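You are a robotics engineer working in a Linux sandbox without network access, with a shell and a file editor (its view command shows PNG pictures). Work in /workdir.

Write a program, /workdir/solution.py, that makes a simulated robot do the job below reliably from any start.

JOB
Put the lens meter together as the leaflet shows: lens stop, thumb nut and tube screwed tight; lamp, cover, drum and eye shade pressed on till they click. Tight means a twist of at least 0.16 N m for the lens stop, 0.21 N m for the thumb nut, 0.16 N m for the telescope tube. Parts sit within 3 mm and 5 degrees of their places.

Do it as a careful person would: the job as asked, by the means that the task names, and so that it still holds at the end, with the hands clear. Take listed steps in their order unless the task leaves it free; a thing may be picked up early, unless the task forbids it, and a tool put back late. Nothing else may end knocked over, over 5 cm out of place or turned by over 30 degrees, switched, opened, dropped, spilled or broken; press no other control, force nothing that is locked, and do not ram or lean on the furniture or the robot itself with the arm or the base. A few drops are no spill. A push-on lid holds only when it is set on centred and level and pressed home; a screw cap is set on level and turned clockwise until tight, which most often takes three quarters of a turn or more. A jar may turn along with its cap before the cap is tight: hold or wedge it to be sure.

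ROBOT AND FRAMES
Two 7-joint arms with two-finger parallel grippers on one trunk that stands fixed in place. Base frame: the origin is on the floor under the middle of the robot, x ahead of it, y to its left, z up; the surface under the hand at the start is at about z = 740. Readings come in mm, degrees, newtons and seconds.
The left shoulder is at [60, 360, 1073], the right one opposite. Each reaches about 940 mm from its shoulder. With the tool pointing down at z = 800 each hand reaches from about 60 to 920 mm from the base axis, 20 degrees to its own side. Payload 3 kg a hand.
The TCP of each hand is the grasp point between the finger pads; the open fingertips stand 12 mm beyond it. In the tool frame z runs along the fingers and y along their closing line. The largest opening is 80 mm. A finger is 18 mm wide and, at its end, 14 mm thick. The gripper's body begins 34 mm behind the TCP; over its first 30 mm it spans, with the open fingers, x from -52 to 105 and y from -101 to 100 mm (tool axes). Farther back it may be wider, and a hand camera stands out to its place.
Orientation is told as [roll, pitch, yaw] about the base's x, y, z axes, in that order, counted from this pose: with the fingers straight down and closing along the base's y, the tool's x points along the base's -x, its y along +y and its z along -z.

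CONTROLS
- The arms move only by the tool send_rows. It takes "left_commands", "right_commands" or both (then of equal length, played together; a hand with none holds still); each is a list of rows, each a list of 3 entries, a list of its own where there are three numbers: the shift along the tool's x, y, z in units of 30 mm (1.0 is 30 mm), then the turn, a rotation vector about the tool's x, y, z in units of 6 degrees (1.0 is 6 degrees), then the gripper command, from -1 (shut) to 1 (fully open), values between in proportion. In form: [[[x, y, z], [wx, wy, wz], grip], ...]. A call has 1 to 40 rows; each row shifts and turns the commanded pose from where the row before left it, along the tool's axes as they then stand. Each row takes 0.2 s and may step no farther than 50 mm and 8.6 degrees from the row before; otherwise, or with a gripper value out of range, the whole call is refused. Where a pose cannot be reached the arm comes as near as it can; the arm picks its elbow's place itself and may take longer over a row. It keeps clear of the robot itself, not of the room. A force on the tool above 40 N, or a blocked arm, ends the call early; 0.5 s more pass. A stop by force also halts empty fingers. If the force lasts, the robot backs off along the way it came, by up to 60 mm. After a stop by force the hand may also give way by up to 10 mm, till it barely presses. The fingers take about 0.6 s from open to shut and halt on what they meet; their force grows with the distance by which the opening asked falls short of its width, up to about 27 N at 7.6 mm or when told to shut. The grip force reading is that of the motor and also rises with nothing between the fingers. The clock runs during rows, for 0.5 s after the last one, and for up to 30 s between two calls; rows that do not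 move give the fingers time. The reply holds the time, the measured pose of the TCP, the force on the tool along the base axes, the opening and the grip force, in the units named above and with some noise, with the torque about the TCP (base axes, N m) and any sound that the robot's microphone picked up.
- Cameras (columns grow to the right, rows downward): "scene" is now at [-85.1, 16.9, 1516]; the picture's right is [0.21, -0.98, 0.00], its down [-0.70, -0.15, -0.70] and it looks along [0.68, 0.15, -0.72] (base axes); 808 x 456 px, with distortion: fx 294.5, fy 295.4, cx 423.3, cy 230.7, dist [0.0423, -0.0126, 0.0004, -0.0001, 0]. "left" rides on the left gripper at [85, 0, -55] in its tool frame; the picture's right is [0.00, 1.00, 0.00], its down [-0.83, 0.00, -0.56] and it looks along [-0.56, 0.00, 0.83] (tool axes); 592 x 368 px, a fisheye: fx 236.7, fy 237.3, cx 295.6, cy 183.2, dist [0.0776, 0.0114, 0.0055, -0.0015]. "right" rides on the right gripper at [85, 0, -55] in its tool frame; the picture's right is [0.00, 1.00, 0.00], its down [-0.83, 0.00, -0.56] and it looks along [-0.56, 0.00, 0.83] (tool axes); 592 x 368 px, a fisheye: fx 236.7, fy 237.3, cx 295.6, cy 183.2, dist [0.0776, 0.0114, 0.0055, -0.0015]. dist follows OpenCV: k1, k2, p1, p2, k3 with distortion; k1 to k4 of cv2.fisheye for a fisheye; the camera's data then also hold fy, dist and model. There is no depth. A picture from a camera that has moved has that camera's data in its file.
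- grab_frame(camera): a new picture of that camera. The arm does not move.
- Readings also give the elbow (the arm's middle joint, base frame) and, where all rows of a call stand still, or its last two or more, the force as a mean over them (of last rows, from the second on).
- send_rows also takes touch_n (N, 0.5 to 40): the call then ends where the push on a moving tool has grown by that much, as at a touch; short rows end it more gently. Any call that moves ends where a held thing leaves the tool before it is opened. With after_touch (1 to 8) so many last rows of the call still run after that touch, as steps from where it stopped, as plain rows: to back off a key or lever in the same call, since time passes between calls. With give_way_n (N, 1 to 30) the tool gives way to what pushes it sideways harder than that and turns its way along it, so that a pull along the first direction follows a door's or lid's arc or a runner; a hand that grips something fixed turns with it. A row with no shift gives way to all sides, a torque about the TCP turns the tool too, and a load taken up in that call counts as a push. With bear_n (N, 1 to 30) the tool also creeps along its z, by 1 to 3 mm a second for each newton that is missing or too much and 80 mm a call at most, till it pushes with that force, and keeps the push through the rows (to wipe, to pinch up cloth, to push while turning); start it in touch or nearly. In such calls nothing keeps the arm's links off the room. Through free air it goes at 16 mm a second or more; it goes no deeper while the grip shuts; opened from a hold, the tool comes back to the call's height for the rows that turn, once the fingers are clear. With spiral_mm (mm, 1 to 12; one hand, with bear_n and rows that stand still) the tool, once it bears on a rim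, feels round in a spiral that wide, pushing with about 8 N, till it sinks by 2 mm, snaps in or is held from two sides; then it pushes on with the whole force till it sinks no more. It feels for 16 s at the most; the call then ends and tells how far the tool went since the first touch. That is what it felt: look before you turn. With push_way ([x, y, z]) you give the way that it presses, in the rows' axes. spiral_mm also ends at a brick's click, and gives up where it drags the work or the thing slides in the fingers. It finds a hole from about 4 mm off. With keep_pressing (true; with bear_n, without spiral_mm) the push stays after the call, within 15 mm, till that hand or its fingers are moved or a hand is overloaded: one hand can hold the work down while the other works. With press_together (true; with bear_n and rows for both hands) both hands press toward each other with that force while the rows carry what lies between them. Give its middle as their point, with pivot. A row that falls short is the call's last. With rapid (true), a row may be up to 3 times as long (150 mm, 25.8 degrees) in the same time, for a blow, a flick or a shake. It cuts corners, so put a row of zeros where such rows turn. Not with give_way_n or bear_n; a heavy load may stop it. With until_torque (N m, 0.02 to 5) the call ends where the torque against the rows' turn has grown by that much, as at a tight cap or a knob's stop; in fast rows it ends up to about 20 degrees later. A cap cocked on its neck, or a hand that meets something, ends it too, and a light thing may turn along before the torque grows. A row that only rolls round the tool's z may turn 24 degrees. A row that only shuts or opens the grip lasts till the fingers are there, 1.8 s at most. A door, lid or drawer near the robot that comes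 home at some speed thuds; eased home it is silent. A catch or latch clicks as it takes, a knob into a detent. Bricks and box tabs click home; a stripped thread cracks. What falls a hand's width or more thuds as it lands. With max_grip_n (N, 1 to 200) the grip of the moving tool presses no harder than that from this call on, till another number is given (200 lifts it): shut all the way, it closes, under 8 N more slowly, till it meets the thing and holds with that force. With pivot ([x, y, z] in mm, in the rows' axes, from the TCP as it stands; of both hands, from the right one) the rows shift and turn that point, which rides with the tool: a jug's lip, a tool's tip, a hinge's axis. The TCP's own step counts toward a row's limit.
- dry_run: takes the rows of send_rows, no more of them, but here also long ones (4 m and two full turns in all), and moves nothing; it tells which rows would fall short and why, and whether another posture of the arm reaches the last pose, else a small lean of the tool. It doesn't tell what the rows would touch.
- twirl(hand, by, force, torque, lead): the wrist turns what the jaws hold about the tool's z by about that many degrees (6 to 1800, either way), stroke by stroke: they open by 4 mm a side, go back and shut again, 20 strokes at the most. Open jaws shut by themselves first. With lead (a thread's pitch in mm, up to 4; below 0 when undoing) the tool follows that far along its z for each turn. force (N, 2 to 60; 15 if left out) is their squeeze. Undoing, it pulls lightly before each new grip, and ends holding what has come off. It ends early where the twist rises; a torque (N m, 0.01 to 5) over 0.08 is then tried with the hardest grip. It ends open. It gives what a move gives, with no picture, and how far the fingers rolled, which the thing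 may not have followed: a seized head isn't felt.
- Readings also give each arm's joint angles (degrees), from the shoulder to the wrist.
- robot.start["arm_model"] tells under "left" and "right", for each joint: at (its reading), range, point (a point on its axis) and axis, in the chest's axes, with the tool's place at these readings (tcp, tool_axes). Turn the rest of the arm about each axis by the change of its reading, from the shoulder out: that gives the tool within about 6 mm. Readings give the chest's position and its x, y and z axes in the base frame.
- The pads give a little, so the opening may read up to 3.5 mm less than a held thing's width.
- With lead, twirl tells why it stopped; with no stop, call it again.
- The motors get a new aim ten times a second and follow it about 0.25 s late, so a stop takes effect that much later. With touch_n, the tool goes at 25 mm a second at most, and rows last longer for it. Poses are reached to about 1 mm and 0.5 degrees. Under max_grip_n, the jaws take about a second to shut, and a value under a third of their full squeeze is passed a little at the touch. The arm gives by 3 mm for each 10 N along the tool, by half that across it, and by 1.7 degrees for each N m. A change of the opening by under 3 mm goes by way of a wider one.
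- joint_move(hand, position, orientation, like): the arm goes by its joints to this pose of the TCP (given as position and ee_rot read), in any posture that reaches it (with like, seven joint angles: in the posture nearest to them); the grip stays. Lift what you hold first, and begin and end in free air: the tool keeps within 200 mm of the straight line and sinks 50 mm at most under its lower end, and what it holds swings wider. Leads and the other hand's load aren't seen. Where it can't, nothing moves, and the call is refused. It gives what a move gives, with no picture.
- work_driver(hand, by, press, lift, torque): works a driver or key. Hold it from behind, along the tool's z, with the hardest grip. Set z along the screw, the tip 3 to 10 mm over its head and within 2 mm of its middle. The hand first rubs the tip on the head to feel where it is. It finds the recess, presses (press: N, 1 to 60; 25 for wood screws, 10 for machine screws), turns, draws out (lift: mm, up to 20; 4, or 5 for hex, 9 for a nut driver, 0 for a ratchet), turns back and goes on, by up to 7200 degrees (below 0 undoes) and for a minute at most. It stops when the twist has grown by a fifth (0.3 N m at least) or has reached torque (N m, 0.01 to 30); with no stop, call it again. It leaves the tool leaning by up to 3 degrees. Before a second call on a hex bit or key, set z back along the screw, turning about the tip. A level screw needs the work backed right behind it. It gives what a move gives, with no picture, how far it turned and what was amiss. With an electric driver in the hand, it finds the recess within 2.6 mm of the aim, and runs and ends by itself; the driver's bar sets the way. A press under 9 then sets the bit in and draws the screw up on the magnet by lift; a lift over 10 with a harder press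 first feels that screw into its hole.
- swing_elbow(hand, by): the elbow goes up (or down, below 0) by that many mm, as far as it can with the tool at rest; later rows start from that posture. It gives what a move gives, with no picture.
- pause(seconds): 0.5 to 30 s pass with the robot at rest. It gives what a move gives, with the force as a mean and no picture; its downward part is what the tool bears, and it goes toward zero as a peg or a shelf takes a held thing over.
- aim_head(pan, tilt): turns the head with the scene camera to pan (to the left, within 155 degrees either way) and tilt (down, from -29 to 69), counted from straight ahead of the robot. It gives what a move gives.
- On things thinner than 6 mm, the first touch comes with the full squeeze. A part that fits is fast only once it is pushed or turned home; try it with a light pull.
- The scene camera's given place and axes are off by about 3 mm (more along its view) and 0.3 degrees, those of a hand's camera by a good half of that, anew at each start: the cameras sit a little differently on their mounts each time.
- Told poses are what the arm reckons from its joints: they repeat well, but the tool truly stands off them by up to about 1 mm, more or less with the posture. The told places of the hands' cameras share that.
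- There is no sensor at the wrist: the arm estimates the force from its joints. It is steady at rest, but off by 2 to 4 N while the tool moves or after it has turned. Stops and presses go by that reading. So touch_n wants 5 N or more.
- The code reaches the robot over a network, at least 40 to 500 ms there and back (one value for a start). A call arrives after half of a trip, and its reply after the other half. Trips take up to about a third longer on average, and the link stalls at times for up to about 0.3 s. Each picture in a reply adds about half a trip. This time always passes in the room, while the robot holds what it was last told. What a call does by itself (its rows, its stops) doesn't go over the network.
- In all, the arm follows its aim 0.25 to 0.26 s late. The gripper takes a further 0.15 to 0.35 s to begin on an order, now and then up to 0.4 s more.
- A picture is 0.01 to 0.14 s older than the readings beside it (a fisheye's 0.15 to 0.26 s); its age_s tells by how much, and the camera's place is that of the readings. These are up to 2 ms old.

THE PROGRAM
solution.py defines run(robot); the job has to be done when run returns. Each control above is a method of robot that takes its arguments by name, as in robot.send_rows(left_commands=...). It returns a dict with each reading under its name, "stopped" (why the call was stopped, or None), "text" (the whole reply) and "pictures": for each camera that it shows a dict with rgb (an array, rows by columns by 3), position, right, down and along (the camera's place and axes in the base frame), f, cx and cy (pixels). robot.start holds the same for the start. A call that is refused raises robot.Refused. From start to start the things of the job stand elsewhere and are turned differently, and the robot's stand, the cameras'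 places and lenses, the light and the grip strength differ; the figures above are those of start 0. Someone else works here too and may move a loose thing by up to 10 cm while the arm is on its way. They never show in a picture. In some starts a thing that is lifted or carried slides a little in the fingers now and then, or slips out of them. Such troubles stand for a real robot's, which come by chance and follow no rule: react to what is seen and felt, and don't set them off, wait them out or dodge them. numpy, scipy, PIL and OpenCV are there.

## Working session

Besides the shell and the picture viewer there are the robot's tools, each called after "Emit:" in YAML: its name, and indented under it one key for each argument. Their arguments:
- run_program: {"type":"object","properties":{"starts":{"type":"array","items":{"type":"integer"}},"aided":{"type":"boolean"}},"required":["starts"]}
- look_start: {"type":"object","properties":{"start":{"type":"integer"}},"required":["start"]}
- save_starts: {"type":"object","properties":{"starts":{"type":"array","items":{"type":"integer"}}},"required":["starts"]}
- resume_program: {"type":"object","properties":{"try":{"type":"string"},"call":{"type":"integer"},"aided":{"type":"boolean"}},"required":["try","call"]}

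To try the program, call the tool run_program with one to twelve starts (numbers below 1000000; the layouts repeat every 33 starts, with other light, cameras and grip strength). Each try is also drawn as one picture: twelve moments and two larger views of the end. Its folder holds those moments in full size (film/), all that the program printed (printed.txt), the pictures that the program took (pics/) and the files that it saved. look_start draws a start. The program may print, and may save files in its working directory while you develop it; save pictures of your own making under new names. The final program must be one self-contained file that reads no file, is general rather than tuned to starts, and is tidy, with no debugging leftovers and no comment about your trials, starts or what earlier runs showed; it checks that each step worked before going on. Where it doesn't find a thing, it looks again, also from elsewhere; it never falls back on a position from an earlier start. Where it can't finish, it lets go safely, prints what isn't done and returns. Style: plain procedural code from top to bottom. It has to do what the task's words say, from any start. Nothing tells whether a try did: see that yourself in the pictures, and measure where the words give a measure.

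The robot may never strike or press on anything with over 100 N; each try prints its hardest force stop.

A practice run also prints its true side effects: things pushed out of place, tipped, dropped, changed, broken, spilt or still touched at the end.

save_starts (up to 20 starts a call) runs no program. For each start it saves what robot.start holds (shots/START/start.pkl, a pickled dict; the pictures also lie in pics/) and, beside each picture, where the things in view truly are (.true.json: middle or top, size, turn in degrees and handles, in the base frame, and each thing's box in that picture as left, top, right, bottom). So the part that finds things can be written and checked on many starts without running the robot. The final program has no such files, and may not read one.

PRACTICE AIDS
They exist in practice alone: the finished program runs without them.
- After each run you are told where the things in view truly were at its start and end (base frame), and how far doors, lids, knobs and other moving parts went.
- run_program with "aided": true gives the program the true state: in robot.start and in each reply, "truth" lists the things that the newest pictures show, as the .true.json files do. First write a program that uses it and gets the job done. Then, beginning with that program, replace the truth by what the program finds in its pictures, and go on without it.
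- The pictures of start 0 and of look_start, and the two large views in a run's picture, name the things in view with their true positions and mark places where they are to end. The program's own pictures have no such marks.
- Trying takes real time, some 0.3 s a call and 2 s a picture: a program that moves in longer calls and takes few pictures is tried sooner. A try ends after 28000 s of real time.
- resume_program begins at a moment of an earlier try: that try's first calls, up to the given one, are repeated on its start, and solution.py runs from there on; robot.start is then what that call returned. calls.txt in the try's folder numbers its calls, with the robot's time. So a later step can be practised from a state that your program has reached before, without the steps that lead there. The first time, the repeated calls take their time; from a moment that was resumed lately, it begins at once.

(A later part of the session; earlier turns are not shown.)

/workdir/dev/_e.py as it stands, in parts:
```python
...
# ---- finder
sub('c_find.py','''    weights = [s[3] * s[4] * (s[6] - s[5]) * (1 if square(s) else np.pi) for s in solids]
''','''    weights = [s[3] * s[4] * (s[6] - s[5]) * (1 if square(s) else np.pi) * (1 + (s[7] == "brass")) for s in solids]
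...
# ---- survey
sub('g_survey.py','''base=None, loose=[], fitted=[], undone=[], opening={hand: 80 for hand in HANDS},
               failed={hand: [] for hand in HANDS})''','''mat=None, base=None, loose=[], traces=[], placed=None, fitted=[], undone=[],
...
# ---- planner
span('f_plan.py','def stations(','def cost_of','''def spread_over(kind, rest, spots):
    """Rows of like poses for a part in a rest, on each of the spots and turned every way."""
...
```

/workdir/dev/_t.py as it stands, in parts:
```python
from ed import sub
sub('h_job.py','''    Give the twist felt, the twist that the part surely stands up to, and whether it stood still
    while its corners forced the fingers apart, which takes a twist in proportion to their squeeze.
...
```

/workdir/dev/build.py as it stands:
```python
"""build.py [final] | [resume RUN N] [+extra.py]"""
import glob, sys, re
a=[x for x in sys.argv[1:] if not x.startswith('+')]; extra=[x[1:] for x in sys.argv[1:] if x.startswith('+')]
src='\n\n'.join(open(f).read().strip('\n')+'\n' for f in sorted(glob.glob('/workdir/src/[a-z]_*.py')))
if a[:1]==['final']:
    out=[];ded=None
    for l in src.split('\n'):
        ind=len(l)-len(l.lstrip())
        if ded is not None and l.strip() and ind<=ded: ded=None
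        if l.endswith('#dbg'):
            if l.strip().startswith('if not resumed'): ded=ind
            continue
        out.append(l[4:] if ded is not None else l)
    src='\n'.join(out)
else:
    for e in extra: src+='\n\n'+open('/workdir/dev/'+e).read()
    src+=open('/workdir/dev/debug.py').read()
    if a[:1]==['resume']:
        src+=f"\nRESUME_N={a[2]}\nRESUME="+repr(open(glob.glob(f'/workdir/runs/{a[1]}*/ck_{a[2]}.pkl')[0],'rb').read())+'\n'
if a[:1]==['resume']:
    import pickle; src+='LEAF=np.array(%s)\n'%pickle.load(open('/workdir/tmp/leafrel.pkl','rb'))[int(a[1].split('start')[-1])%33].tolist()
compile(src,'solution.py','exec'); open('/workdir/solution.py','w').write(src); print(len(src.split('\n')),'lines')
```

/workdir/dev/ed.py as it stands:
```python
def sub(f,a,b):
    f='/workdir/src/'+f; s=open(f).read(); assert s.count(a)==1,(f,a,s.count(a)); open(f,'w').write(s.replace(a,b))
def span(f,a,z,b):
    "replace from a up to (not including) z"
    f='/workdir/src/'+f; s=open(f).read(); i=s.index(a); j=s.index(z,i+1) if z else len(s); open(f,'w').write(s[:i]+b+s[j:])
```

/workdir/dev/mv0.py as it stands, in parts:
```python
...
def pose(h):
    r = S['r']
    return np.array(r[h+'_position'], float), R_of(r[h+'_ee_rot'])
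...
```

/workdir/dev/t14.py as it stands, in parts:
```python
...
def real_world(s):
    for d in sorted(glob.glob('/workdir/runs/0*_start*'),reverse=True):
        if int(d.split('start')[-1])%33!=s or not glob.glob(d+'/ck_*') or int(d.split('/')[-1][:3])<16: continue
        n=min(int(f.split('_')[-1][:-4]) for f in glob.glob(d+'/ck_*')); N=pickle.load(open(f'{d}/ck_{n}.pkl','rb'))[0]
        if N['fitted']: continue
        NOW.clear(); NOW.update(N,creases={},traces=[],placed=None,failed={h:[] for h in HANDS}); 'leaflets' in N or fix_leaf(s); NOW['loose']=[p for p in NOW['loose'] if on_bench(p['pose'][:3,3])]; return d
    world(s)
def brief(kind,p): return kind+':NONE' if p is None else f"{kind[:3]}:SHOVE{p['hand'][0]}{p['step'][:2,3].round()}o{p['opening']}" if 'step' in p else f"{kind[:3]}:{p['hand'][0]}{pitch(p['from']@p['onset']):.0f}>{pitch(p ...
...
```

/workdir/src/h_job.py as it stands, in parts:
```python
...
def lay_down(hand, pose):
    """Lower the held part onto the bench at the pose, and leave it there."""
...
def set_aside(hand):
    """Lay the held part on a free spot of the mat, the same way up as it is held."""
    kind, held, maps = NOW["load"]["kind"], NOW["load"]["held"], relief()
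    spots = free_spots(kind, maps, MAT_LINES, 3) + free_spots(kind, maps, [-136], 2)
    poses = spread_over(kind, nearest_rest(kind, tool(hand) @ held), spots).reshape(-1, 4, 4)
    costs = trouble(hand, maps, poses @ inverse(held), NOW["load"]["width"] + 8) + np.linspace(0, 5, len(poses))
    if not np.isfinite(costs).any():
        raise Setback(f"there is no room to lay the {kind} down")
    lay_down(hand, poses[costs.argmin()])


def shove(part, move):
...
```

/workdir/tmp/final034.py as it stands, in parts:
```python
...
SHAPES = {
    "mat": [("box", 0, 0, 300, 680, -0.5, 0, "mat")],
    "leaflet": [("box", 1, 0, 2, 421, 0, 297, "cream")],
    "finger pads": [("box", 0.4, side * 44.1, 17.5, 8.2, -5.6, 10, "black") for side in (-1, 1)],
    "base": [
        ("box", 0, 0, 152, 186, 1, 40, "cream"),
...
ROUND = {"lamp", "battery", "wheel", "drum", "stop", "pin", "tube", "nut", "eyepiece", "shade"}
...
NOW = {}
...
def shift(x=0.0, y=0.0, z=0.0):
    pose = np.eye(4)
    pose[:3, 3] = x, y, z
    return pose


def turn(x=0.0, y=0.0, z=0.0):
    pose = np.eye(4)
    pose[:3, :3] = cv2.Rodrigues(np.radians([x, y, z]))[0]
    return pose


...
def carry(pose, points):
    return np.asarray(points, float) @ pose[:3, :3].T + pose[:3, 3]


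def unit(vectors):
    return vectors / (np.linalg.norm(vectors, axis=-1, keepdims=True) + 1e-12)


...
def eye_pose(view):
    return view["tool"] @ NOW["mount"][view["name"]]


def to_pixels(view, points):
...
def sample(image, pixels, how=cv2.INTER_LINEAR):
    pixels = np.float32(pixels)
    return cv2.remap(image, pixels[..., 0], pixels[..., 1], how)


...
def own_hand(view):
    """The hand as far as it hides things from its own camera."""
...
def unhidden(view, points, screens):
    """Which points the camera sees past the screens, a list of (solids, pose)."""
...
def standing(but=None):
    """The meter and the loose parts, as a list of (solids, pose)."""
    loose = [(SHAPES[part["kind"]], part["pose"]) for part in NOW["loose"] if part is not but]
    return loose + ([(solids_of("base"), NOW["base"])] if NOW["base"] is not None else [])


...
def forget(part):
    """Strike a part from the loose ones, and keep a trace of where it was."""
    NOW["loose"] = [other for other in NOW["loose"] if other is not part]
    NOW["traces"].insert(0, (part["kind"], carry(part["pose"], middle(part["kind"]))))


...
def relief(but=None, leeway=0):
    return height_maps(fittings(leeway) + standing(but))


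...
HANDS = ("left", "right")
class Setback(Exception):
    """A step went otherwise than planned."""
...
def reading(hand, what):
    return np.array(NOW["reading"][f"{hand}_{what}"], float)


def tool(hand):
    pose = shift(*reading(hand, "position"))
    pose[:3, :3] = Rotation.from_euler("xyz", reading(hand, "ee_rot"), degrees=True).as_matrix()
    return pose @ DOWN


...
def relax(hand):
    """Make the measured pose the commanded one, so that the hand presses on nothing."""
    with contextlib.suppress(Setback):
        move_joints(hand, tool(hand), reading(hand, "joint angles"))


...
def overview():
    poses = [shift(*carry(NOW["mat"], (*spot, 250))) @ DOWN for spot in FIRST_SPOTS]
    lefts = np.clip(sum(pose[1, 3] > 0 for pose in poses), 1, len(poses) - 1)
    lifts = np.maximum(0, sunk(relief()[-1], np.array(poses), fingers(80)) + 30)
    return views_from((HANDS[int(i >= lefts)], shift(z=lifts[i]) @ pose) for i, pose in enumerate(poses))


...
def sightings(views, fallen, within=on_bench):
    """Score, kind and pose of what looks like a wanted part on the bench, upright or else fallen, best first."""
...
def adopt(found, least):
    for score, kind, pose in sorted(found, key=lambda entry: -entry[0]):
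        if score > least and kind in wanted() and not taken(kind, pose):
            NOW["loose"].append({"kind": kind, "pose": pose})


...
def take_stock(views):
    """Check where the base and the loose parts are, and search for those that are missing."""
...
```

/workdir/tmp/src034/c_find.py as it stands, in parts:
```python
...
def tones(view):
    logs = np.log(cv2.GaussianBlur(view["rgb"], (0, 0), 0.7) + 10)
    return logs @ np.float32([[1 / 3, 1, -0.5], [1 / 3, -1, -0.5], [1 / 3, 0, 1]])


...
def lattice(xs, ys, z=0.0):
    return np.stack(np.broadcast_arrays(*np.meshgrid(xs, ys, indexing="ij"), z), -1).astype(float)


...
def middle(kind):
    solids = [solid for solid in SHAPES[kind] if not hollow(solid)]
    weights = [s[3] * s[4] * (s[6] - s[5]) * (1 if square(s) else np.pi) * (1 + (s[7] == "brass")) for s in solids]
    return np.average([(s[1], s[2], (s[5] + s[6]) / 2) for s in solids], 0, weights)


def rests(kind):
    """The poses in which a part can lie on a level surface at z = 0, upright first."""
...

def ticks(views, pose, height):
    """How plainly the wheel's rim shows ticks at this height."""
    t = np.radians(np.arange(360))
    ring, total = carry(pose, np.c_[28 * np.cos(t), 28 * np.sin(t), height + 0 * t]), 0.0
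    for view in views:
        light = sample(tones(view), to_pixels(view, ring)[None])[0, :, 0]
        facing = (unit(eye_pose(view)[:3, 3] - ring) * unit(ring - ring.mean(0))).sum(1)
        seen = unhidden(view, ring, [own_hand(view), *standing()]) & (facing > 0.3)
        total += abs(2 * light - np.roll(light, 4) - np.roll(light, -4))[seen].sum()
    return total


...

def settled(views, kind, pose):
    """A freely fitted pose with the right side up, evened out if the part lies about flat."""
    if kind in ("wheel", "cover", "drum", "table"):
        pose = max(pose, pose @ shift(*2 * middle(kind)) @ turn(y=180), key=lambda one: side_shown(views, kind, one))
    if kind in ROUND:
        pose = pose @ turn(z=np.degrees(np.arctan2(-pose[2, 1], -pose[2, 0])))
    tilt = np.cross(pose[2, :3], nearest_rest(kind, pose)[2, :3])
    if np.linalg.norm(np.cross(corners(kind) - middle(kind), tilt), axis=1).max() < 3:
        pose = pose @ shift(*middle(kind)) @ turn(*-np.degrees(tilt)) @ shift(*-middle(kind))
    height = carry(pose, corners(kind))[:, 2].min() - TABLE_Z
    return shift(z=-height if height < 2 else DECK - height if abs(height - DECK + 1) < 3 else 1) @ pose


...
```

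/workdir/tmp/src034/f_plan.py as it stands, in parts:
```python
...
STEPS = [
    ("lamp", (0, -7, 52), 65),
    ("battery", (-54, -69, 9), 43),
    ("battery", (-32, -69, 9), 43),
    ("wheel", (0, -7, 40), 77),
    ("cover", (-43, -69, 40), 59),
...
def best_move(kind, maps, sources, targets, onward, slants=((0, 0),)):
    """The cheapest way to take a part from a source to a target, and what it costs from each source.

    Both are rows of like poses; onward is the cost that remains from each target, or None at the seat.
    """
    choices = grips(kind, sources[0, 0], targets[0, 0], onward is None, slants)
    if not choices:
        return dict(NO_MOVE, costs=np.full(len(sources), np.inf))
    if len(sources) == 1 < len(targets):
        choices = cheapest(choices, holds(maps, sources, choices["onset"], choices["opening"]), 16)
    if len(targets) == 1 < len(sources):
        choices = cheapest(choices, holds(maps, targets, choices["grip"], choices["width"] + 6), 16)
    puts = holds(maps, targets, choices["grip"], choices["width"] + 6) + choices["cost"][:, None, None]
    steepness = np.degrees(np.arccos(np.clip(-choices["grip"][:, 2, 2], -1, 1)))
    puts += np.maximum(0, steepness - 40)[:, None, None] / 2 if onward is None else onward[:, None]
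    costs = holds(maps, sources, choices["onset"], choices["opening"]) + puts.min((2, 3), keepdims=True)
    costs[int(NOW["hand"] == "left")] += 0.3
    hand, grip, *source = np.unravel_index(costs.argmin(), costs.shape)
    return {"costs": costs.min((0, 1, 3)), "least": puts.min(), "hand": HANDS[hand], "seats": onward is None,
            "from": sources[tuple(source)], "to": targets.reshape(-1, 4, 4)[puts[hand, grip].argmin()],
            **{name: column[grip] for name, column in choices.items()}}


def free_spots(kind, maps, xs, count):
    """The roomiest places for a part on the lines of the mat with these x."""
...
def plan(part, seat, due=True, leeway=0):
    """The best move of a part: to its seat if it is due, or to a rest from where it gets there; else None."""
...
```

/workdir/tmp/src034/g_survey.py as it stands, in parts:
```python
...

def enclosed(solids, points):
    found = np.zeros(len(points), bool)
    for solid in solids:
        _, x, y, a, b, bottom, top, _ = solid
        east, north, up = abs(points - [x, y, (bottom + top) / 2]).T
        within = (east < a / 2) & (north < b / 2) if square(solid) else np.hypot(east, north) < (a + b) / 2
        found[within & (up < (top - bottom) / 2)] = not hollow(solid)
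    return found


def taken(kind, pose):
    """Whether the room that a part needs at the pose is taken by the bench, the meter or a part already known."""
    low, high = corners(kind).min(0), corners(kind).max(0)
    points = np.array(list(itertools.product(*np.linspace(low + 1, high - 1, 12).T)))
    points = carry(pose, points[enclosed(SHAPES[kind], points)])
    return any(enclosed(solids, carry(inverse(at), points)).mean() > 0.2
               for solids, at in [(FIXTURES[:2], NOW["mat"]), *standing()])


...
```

```bash
cd /workdir/dev && python - <<'E'
from ed import *
s=open('/workdir/src/g_survey.py').read(); i=s.index('def enclosed'); j=s.index('def taken'); enc=s[i:j]
span('g_survey.py','def enclosed','def taken','')
span('c_find.py','def ticks','def settled',enc+'''def ticks(view, kind, pose):
    """How plainly a view shows ticks around the foot of a round part."""
    radius, t = SHAPES[kind][0][3], np.radians(np.arange(360))
    ring, gap = carry(pose, np.c_[radius * np.cos(t), radius * np.sin(t), 3 + 0 * t]), round(110 / radius)
    light = sample(tones(view), to_pixels(view, ring)[None])[0, :, 0]
    facing = (unit(eye_pose(view)[:3, 3] - ring) * unit(ring - ring.mean(0))).sum(1)
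    seen = unhidden(view, ring, [own_hand(view), *standing()]) & (facing > 0.3)
    return abs(2 * light - np.roll(light, gap) - np.roll(light, -gap))[seen].sum()


def mouth(view, kind, pose):
    """How plainly a view shows the dark hollow in a part's underside; below 0 if it shows a closed face there."""
    points = lattice(np.arange(-26, 27), np.arange(-16, 17), 0.1).reshape(-1, 3)
    seen = unhidden(view, carry(pose, points), [own_hand(view), *standing()])
    points = points[seen & enclosed(SHAPES[kind][:1], points)]
    rim, facing = enclosed(SHAPES[kind], points), unit(pose[:3, 3] - eye_pose(view)[:3, 3]) @ pose[:3, 2]
    if facing < 0.1 or rim.all() or not rim.any():
        return 0.0
    light = sample(tones(view), to_pixels(view, carry(pose, points))[None])[0, :, 0]
    return facing * (light[rim].mean() - light[~rim].mean() - 0.27)


def side_shown(views, kind, pose):
    """For a part whose outline is the same upside down: how much speaks for this side being up."""
    if kind == "table":
        return pose[2, 2]
    scale = sum(ticks(view, kind, pose) for view in views if kind in ROUND)
    if kind == "wheel":
        return scale * (1 + 0.15 * pose[2, 2])
    return scale + 100 * sum(mouth(view, kind, pose) for view in views)


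''')
sub('f_plan.py','    if len(sources) == 1 < len(targets):\n','    if len(slants) > 1:\n')
sub('h_job.py','''    """Lay the held part on a free spot of the mat, the same way up as it is held."""''','''    """Lay the held part on a free spot of the mat, the same way up as it is held, to be looked at anew."""''')
sub('h_job.py','''    lay_down(hand, poses[costs.argmin()])
''','''    lay_down(hand, poses[costs.argmin()])
    forget(NOW["loose"][-1])
''')
E
python t20.py | cut -c1-60
cat > t23.py <<'E'
"""t23.py S kinds.. : follow the plan from each rest till the seat"""
from t14 import *
s=int(sys.argv[1])
for kind in sys.argv[2:]:
  n=[k for k,_,_ in STEPS].index(kind); seat=STEPS[n][1]
  for rest in rests(kind)[1:]:
    real_world(s); NOW['fitted']=[(k,q) for k,q,_ in STEPS[:n]]; NOW['loose']=[p for p in NOW['loose'] if p['kind'] not in [k for k,_,_ in STEPS[:n+1]]]
    spot=free_spots(kind,relief(),[40],1)[0]; p=dict(kind=kind,pose=shift(*spot)@turn(z=33)@shift(*-carry(rest,middle(kind))[:2])@rest); NOW['loose'].append(p); o=[]; t=time.time()
    for i in range(5):
        m=plan(p,seat); o.append(brief(kind,m)[4:]+('' if not m or m['seats'] else f"{m['to'][2,2]:.0f}"))
        if not m or m['seats']: break
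        p['pose']=shift(0.7,-0.5)@m['to']; NOW['hand']=m['hand']
    else: o.append('LOOP')
    print(s,kind,rest[2,:3].round(1)+0,' '.join(o),round(time.time()-t),'s',flush=True)
E
(python t23.py 26 drum cover wheel lamp battery stop pin nut > /workdir/tmp/t23a.txt 2>&1 &) ; (python t23.py 3 tube eyepiece shade pad arm table bridge > /workdir/tmp/t23b.txt 2>&1 &)
sed -n 183,200p ../runs/035_start191/calls.txt; echo; sed -n 272,294p ../runs/035_start191/calls.txt; grep -n grab ../runs/035_start191/calls.txt | sed -n '39,42p;55,58p'; sed -n 1,75p ../src/e_move.py
```

```text
0 12:135 cover [-0. -1. -0.] 9.3 -9.9
1 13:391 cover [-0. -0. -1.] 141.1 0.0
2 15:305 cover [-0.  0. -1.] 132.1 0.0
3 16:154 cover [-1. -0.  0.] 10.4 -6.0
4 17:398 cover [-0.  0.  1.] 0.0 -79.7
5 18:234 cover [-0.33  0.04 -0.94] 126.3 0.0
6 2:261 cover [-0.31 -0.01  0.95] 0.0 -45.4
7 3:172 cover [ 0. -0.  1.] 0.0 -89.8
8 4:252 cover [-0.  1. -0.] 11.8 -8.3
9 7:259 cover [-0. -0. -1.] 146.8 0.0
10 12:419 drum [-0.  0. -1.] 260.4 5.0
11 13:460 drum [-0.  0.  1.] 22.6 -60.2
12 15:382 drum [-0. -0.  1.] 15.5 -63.0
13 16:380 drum [-0. -0.  1.] 20.1 -63.3
14 18:263 drum [-0. -0.  1.] 30.0 -63.8
15 2:524 drum [-0. -0.  1.] 16.7 -67.3
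16 3:340 drum [0. 0. 1.] 17.5 -64.2
17 4:373 drum [-0. -0.  1.] 12.4 -68.8
18 7:182 drum [-1.  0.  0.] 69.5 12.0
19 lying drum [-1. -0. -0.] 12.5 26.3
20 flipped drum [-0.  0. -1.] 184.5 10.6
21 12:325 wheel [-0. -0.  1.] 13.1 7.1
22 13:437 wheel [-0. -0.  1.] 27.1 7.9
23 15:235 wheel [-0.  0.  1.] 32.4 9.4
24 16:303 wheel [-0.  0.  1.] 24.7 5.8
25 18:305 wheel [-0. -0.  1.] 36.4 10.9
26 3:367 wheel [-0. -0.  1.] 22.7 7.7
27 4:517 wheel [-0. -0. -1.] 20.3 13.2
183 365.8 s send_rows
184 366.0 s dry_run
185 366.9 s send_rows
186 372.1 s send_rows
187 372.2 s grab_frame
188 372.6 s dry_run
189 375.3 s send_rows
190 375.5 s grab_frame
191 375.8 s dry_run
192 381.8 s send_rows
193 382.1 s dry_run
194 383.0 s send_rows
195 389.7 s send_rows
196 389.9 s grab_frame
197 390.3 s dry_run
198 393.4 s send_rows
199 393.6 s grab_frame
200 393.9 s dry_run

272 589.9 s dry_run
273 591.1 s send_rows
274 596.1 s send_rows
275 596.2 s grab_frame
276 596.6 s dry_run
277 599.3 s send_rows
278 599.5 s grab_frame
279 599.9 s dry_run
280 605.8 s send_rows
281 606.0 s dry_run
282 606.9 s send_rows
283 613.7 s send_rows
284 613.9 s grab_frame
285 614.2 s dry_run
286 617.4 s send_rows
287 617.6 s grab_frame
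288 617.9 s dry_run
289 620.7 s send_rows
290 620.8 s grab_frame
291 625.1 s dry_run
292 627.8 s send_rows
293 628.0 s grab_frame
294 630.4 s send_rows
172:172 346.4 s grab_frame
174:174 348.8 s grab_frame
187:187 372.2 s grab_frame
190:190 375.5 s grab_frame
251:251 528.4 s grab_frame
258:258 552.2 s grab_frame
275:275 596.2 s grab_frame
278:278 599.5 s grab_frame
# ---------------------------------------------------------------- moving

HANDS = ("left", "right")


class Setback(Exception):
    """A step went otherwise than planned."""


def ask(control, **arguments):
    try:
        return getattr(NOW["robot"], control)(**arguments)
    except NOW["robot"].Refused as refusal:
        raise Setback(f"the robot refused {control} ({refusal})") from refusal


def call(control, **arguments):
    """Work a control, and note the readings and sounds that come back."""
    reply = NOW["reading"] = ask(control, **arguments)
    NOW["heard"] += " " + str(reply.get("heard", ""))
    note_reply(control, arguments, reply)  #dbg
    return reply


def reading(hand, what):
    return np.array(NOW["reading"][f"{hand}_{what}"], float)


def tool(hand):
    pose = shift(*reading(hand, "position"))
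    pose[:3, :3] = Rotation.from_euler("xyz", reading(hand, "ee_rot"), degrees=True).as_matrix()
    return pose @ DOWN


def look(hand):
    picture = ask("grab_frame", camera=hand)["pictures"][hand]
    return make_view(hand, picture, tool(hand), float(reading(hand, "gripper_width")))


def way(start, end, shares, spin=0.0):
    """Poses at shares of the straight way between two; of the turn, spin goes about the vertical."""
    rest = turn_of(inverse(start) @ turn(z=-spin) @ end)
    poses = np.array([turn(z=spin * share) @ start @ turn(*rest * share) for share in shares])
    poses[:, :3, 3] = start[:3, 3] + np.outer(shares, (end - start)[:3, 3])
    return poses


def eased(start, end, spin=0.0):
    """A way, cut into rows, that starts and ends gently."""
    distance = apart(start, end)[0]
    angle = np.hypot(spin, apart(start, turn(z=-spin) @ end)[1])
    count = int(np.ceil(max(distance / 30, angle / 5, 0.55 * np.sqrt(distance), 1)))
    return list(way(start, end, (1 - np.cos(np.pi * np.arange(1, count + 1) / count)) / 2, spin))


def eased_legs(legs):
    return [pose for leg in legs for pose in eased(*leg)]


def rows_through(hand, poses):
    steps = [inverse(one) @ two for one, two in zip([NOW["aim"][hand], *poses], poses)]
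    grip = float(np.clip(NOW["opening"][hand] / 40 - 1, -1, 1))
    return [[(step[:3, 3] / 30).tolist(), (turn_of(step) / 6).tolist(), grip] for step in steps]


def play(hand, poses, **options):
    """Send the tool through the poses, one a row; give why it stopped early, if it did."""
    for first in range(0, len(poses), 40):
        some = poses[first:first + 40]
        reply = call("send_rows", **{f"{hand}_commands": rows_through(hand, some)}, **options)
        stopped = reply["stopped"] or ("out of reach" if any("out of reach" in name for name in reply) else None)
        NOW["aim"][hand] = tool(hand) if stopped else some[-1]
        if NOW["load"] and abs(reading(hand, "gripper_width") - NOW["load"]["width"]) > 4:
            raise Setback(f"the {NOW['load']['kind']} slipped")
        if stopped:
```

```bash
cd /workdir && cmp solution.py tmp/final034.py && echo "solution = final034"; diff -rq src tmp/src034; cat tmp/t23a.txt tmp/t23b.txt; pgrep -af t23.py; sed -n 186,204p runs/035_start191/calls.txt; echo; sed -n 262,280p runs/035_start191/calls.txt; grep grab runs/035_start191/calls.txt | awk '{printf "%d:%s ", NR+2, $1}' | cut -c1-600
```

```text
solution = final034
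Files src/c_find.py and tmp/src034/c_find.py differ
Files src/f_plan.py and tmp/src034/f_plan.py differ
Files src/g_survey.py and tmp/src034/g_survey.py differ
Files src/h_job.py and tmp/src034/h_job.py differ
Traceback (most recent call last):
  File "/workdir/dev/t23.py", line 6, in <module>
    for rest in rests(kind)[1:]:
                ~~~~~^^^^^^
  File "/workdir/src/c_find.py", line 127, in rests
    planes, centre = ConvexHull(corners(kind)).equations, middle(kind)
                                ~~~~~~~^^^^^^
  File "/workdir/src/c_find.py", line 116, in corners
    return creases([solid for solid in SHAPES[kind] if not hollow(solid)], 2.0)[:, :3]
           ~~~~~~~^^^^^^^^^^^^^^^^^^^^^^^^^^^^^^^^^^^^^^^^^^^^^^^^^^^^^^^^^^^^^
  File "/workdir/src/b_fit.py", line 110, in creases
    if key not in NOW["creases"]:
                  ~~~^^^^^^^^^^^
KeyError: 'creases'
Traceback (most recent call last):
  File "/workdir/dev/t23.py", line 6, in <module>
    for rest in rests(kind)[1:]:
                ~~~~~^^^^^^
  File "/workdir/src/c_find.py", line 127, in rests
    planes, centre = ConvexHull(corners(kind)).equations, middle(kind)
                                ~~~~~~~^^^^^^
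  File "/workdir/src/c_find.py", line 116, in corners
    return creases([solid for solid in SHAPES[kind] if not hollow(solid)], 2.0)[:, :3]
           ~~~~~~~^^^^^^^^^^^^^^^^^^^^^^^^^^^^^^^^^^^^^^^^^^^^^^^^^^^^^^^^^^^^^
  File "/workdir/src/b_fit.py", line 110, in creases
    if key not in NOW["creases"]:
                  ~~~^^^^^^^^^^^
KeyError: 'creases'
186 372.1 s send_rows
187 372.2 s grab_frame
188 372.6 s dry_run
189 375.3 s send_rows
190 375.5 s grab_frame
191 375.8 s dry_run
192 381.8 s send_rows
193 382.1 s dry_run
194 383.0 s send_rows
195 389.7 s send_rows
196 389.9 s grab_frame
197 390.3 s dry_run
198 393.4 s send_rows
199 393.6 s grab_frame
200 393.9 s dry_run
201 396.7 s send_rows
202 396.9 s grab_frame
203 401.7 s dry_run
204 408.1 s send_rows

262 573.5 s joint_move
263 574.6 s send_rows
264 576.0 s send_rows
265 577.6 s pause
266 578.1 s dry_run
267 583.4 s send_rows
268 585.7 s send_rows
269 586.6 s joint_move
270 588.1 s send_rows
271 589.6 s send_rows
272 589.9 s dry_run
273 591.1 s send_rows
274 596.1 s send_rows
275 596.2 s grab_frame
276 596.6 s dry_run
277 599.3 s send_rows
278 599.5 s grab_frame
279 599.9 s dry_run
280 605.8 s send_rows
3:5 4:8 5:13 6:16 7:19 8:22 9:24 10:31 11:34 12:40 13:43 14:46 15:49 16:52 17:55 18:58 19:60 20:65 21:78 22:80 23:88 24:94 25:98 26:100 27:106 28:112 29:116 30:118 31:124 32:130 33:134 34:136 35:142 36:148 37:152 38:154 39:160 40:166 41:172 42:174 43:187 44:190 45:196 46:199 47:202 48:205 49:208 50:212 51:215 52:217 53:222 54:235 55:237 56:244 57:251 58:258 59:275 60:278 61:284 62:287 63:290 64:293 65:295 66:301 67:308 68:315 69:334 70:337 71:343 72:346 73:349 74:352 75:354 76:360 77:367 78:374 79:392 80:395 81:401 82:404 83:407 84:412 85:414 86:420 87:427 88:434 89:449 90:452 91:457 92:460 93
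```

```bash
cd /workdir/dev && sed -i 's/^s=int(sys.argv\[1\])$/s=int(sys.argv[1]); real_world(s)/' t23.py && (setsid nohup python t23.py 26 drum cover wheel lamp battery stop pin nut > /workdir/tmp/t23a.txt 2>&1 &) ; cd /workdir/dev; (setsid nohup python t23.py 3 tube eyepiece shade pad arm table bridge > /workdir/tmp/t23b.txt 2>&1 &)
python - <<'E'
st=open('/workdir/tmp/r191.pkl','rb').read()
open('/workdir/dev/x11.py','w').write(f'STATE191={st!r}\n'+'''
_fit_part = fit_part
def fit_part(*a):
    _fit_part(*a); print("fitted", a[0]); raise Setback("test over") if False else ZeroDivisionError("enough")
def resumed191(robot):
    NOW.update(_pk.loads(STATE191), robot=robot, creases={}, reading=robot.start, hand="left")
    NOW["aim"] = {h: tool(h) for h in HANDS}; NOW["opening"] = {h: float(reading(h, "gripper_width")) for h in HANDS}
    for h in HANDS: relax(h)
    views = overview()
    if robot.start["clock"] > 500: adopt(sightings(views, False), 0.4)
    take_stock(views)
    return True
''')
E
python build.py +x11.py && echo "resumed = resumed191" >> ../solution.py
```

```text
2291 lines
```

Emit:
resume_program:
  try: "035_start191"
  call: 274

```text
start 191: the program ran to its end; ended at 1081 s after 204 calls; force stops 0; side effects: none; picture: runs/036_start191/film.png
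truly, at the start (base frame, mm): meter base middle [646.0, -64.0, 823.0], turned -89.0 degrees; battery middle [717.0, 249.0, 764.0], turned 33.0 degrees; battery middle [761.0, 259.0, 764.0], turned -40.0 degrees; axis wheel middle [618.0, 174.0, 746.0], turned 119.0 degrees; marker pad middle [494.0, 35.0, 747.0], turned -56.0 degrees; lens table middle [466.0, 212.0, 749.0], turned 87.0 degrees; marker arm middle [734.0, -277.0, 750.0], turned 40.0 degrees; marker pin middle [567.0, 58.0, 753.0], turned -50.0 degrees; marker pin middle [795.0, 57.0, 753.0], turned 150.0 degrees; marker pin middle [677.0, 191.0, 753.0], turned 93.0 degrees; telescope bridge middle [609.0, -252.0, 753.0], turned 36.0 degrees; eyepiece middle [489.0, -174.0, 756.0], turned -21.0 degrees; battery cover middle [611.0, 308.0, 751.0], turned 19.0 degrees; target lamp middle [585.0, 93.0, 752.0], turned 74.0 degrees; lens stop middle [853.0, 99.0, 762.0], turned 176.0 degrees; power drum middle [751.0, -191.0, 750.0], turned 6.0 degrees
truly, at the end (base frame, mm): meter base middle [646.0, -64.0, 823.0], turned -89.0 degrees; axis wheel middle [639.0, -63.0, 786.0], turned -120.0 degrees; marker pad middle [494.0, 35.0, 747.0], turned -56.0 degrees; lens table middle [466.0, 212.0, 749.0], turned 87.0 degrees; marker arm middle [734.0, -277.0, 750.0], turned 40.0 degrees; marker pin middle [567.0, 58.0, 753.0], turned -50.0 degrees; marker pin middle [795.0, 57.0, 753.0], turned 150.0 degrees; telescope bridge middle [609.0, -252.0, 753.0], turned 36.0 degrees; eyepiece middle [490.0, -171.0, 756.0], turned -22.0 degrees; battery cover middle [576.0, -22.0, 792.0], turned 91.0 degrees; target lamp middle [639.0, -64.0, 805.0], turned 43.0 degrees; lens stop middle [853.0, 99.0, 762.0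], turned 176.0 degrees; power drum middle [634.0, -10.0, 790.0], turned 74.0 degrees; thumb nut middle [507.0, -344.0, 747.0], turned -14.0 degrees; telescope tube middle [764.0, -394.0, 762.0], turned -39.0 degrees; eye shade middle [669.0, -390.0, 747.0], turned -52.0 degrees
Setback: the drum did not go home.
Setback: the drum slipped.
fitted drum
CRASH
```

```bash
cd /workdir && grep -v "^    #\|  base\|maybe\|lead" runs/036_start191/log.txt | cut -c1-170 | head -70; cat tmp/t23a.txt tmp/t23b.txt; pgrep -af t23.py
```

```text
found drum 0.87 [ 517. -279.  750.] 
base scores [np.float64(0.7)]
missing []
drum #20 t=624.6 right pitch -16->-16 yaw 10->111 w33 cost 2.7  
  above 0.89 [ 0.01 -0.  ]
  near 0.8 [-0.02  0.33]
  width 33.2 off [ 0.23 -0.13 -0.06] [0.2 0.1 0. ]
  in hand 0.76 [ 0.05 -0.12  0.07] -0.0 33.2
  down [-0.38  0.98 12.87] [-0.2  0.3 -0.9]  
  spiral [-0.08 -2.62 12.67]
  in hand 0.75 [ 0.03 -0.04  0.04] -0.0 33.2
  down [ 0.63  0.39 12.79] [-0.3  0.8  1.2]  
  spiral [ 0.53 -3.21 12.99]
  in hand 0.75 [ 0.01 -0.01  0.01] -0.0 33.2
  down [ 0.21 -0.02 13.03] [-0.8  0.3  0.6]  
  spiral [ 0.91 -3.42 12.73]
SETBACK 52 the drum did not go home
base scores [np.float64(0.68)]
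  inspect [640.79 109.27 750.  ] 80
found drum 0.85 [640. 111. 750.] up [-0. -0. -1.]
missing []
drum #89 t=797.3 right pitch -0->0 yaw 126->40 w33 cost 26.3 SLANT [ -0.   0. -25.] VIA [ 492.56 -263.69]
  above 0.84 [ 0.46 -0.35]
  near 0.8 [ 0.12 -0.36]
  width 33.5 off [ 0.81 -0.07 -0.1 ] [-0.1   0.1   0.24]
drum #104 t=851.0 left pitch -74->16 yaw -180->180 w33 cost 22.9  VIA [ 502.56 -263.69]
  above 0.94 [1.04 0.85]
  near 0.92 [ 0.09 -0.36]
  width 33.3 off [-0.16 -0.61  0.66] [ 0.12 -0.2   0.14]
drum #122 t=904.9 left pitch -58->32 yaw 180->-49 w33 cost 5.8  
  above 0.86 [2.76 0.93]
  near 0.84 [ 0.23 -0.17]
  width 33.3 off [ 0.24 -0.31  0.45] [ 0.04 -0.1  -0.08]
SETBACK 134 the drum slipped
base scores [np.float64(0.68)]
  inspect [ 462.85 -219.66  750.  ] 155
found drum 0.82 [ 464. -220.  750.] up [-0. -0. -1.]
missing []
drum #167 t=991.9 left pitch -82->8 yaw -179->180 w33 cost 16.4  VIA [ 502.56 -263.69]
  dry row 6, 7, 8, 9, 10, 11, 12, 13 (row 6: the arm is stretched; short by 1.0 mm and 23.0 degrees; another posture of the arm reaches the last pose)
  above 0.92 [0.55 0.08]
  near 0.87 [0.15 0.04]
  width 33.1 off [ 0.3  -0.56  0.08] [0.06 0.   0.03]
drum #184 t=1047.8 left pitch -58->32 yaw 180->-49 w33 cost 5.8  
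  above 0.89 [ 1.   -0.12]
  near 0.87 [ 0.21 -0.41]
  width 33.2 off [ 0.41  0.38 -0.23] [-0.09 -0.    0.24]
  in hand 0.7 [-0.06 -0.41 -0.07] 0.0 33.2
  down [-0.51  0.5   0.38] [ 1.5 -1.3 -0.3]  snap
  seated 0.78 0.78 [ 0.7 -0.7 -0.5]
Traceback (most recent call last):
  File "solution.py", line 2287, in run
    try: _run(_Count(robot))
         ~~~~^^^^^^^^^^^^^^^
  File "solution.py", line 2200, in run
    assemble()
    ~~~~~~~~^^
  File "solution.py", line 2186, in assemble
    fit_part(kind, seat, entry)
    ~~~~~~~~^^^^^^^^^^^^^^^^^^^
  File "solution.py", line 2216, in fit_part
    _fit_part(*a); print("fitted", a[0]); raise Setback("test over") if False else ZeroDivisionError("enough")
                                          ^^^^^^^^^^^^^^^^^^^^^^^^^^^^^^^^^^^^^^^^^^^^^^^^^^^^^^^^^^^^^^^^^^^^
ZeroDivisionError: enough

END real 623 cpu 92 clock 1080.9 calls 204 pics 44
bash: line 349: setsid: command not found
bash: line 349: setsid: command not found
```

```bash
cd /workdir && python dev/build.py final && python dev/lint.py; cd dev; export OMP_NUM_THREADS=1 OPENBLAS_NUM_THREADS=1; timeout 560 python t23.py 26 drum cover wheel lamp battery stop pin nut > ../tmp/t23a.txt 2>&1 & timeout 560 python t23.py 3 tube eyepiece shade pad arm table bridge > ../tmp/t23b.txt 2>&1; wait; cat ../tmp/t23a.txt ../tmp/t23b.txt
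```

```text
2163 lines
unused run
ask UNDEFINED {'refusal'}
views_from UNDEFINED {'setback'}
assemble UNDEFINED {'setback'}
run UNDEFINED {'setback'}
blank runs 0 words []
26 drum [ 0.  0. -1.] l0>0VIA[ 0.  0. 25.](26)-1 l-74>16VIA(22)0 l-58>32(6) 32 s
26 drum [-1.  0.  0.] l0>0VIA(10)0 l-58>32(6) 10 s
26 cover [ 0.  0. -1.] l0>0VIA(19)-1 l-49>41VIA(16)0 r-66>24(7) 97 s
26 cover [0. 1. 0.] l0>0VIA(10)0 l-66>24(6) 7 s
26 cover [ 0. -1.  0.] l-0>-0VIA(10)0 l-66>24(6) 7 s
26 cover [-1.  0.  0.] l0>0VIA(10)0 l-58>32(6) 14 s
26 cover [1. 0. 0.] l-58>32(9) 0 s
26 wheel [ 0.  0. -1.] l-49>41VIA(25)0 l0>0VIA(10)0 l-66>24(7) 34 s
26 wheel [-1.  0.  0.] r-0>-0VIA(10)0 l-66>24(7) 11 s
26 lamp [-1.   0.   0.2] l23>-58VIA(10)1 l8>8(2) 15 s
26 lamp [ 0.  0. -1.] l-0>0VIA(27)-1 l-66>33VIA(23)0 l1>1VIA(10)0 l-65>16(6) 53 s
26 battery [-1.  0.  0.] l16>-74VIA(9)1 l-0>0(0) 17 s
26 battery [ 0.  0. -1.] l24>-66VIA(22)0 l-0>-0VIA(9)0 l-74>16(6) 33 s
26 stop [-1.  0.  0.] l0>0VIA(9)0 l-58>32(5) 15 s
26 stop [ 0.  0. -1.] l0>0VIA(22)-1 l-74>16VIA(18)0 l-58>32(5) 39 s
26 pin [-1.  0.  0.] l16>-74VIA(10)1 l-0>0(0) 14 s
26 pin [ 0.  0. -1.] l24>-66VIA(24)0 l0>0VIA(11)0 l-66>24(7) 27 s
26 nut [ 0.  0. -1.] l24>-66VIA(16)0 r-49>41(6) 17 s
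26 nut [-1.  0.  0.] l-49>41(6) 0 s
3 tube [-1.  0.  0.] l-49>41(6) 0 s
3 tube [ 0.  0. -1.] l-49>41VIA(17)0 r-49>41(6) 17 s
3 eyepiece [ 0.  0. -1.] l-41>49VIA(14)0 r-49>41(6) 13 s
3 eyepiece [-1.  0.  0.] l-49>41(6) 0 s
3 shade [ 0.  0. -1.] r0>0VIA(17)-1 l32>-70VIA(14)0 l-37>41(4) 24 s
3 shade [-1.   0.   0.2] r-37>41(4) 0 s
3 pad [ 0.  0. -1.] l0>0VIA(21)-1 r24>-66VIA(17)0 l-66>24(8) 113 s
3 pad [-1.  0.  0.] l24>-66VIA(14)1 l8>8(3) 9 s
3 pad [1. 0. 0.] l-0>-0VIA(17)0 l24>-66VIA(12)1 l8>8(3) 18 s
3 pad [0. 1. 0.] l0>0VIA(11)0 l-66>24(7) 22 s
3 pad [ 0. -1.  0.] l-0>-0VIA(11)0 l-66>24(7) 21 s
3 arm [-1.  0.  0.] l-2>-2VIA(16)0 l24>-66VIA(12)1 r-0>-0(1) 4 s
3 arm [1. 0. 0.] l16>-74VIA(14)1 l-0>-0(1) 3 s
3 arm [ 0.   0.1 -1. ] l-42>41VIA(18)0 r-66>24VIA(10)1 l-0>-0(1) 23 s
3 arm [ 0. -1.  0.] l-58>32(9) 0 s
3 arm [0. 1. 0.] l-58>32VIA(10)1 l-0>-0(1) 8 s
3 table [0. 1. 0.] r-41>49VIA(21)0 l-74>16(10) 11 s
3 table [ 0. -1.  0.] r-41>49VIA(21)0 l-74>16(10) 10 s
3 table [ 0.  0. -1.] r-41>49VIA(20)0 l-74>16(10) 15 s
3 table [1. 0. 0.] l-74>16(12) 7 s
3 table [-1.  0.  0.] l-0>-0VIA(15)0 l-74>16(9) 8 s
3 bridge [ 0.  0. -1.] l-24>66VIA(19)0 l-58>32(7) 6 s
3 bridge [ 0. -1.  0.] l58>-32(11) 4 s
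3 bridge [1. 0. 0.] r-49>41(6) 0 s
3 bridge [-1.  0.  0.] l-41>49(11) 3 s
```

```bash
cd /workdir && cp solution.py tmp/final037.py && cp -r src tmp/src037 && grep -c "#dbg\|DEV\[" solution.py
```

```text
0
```

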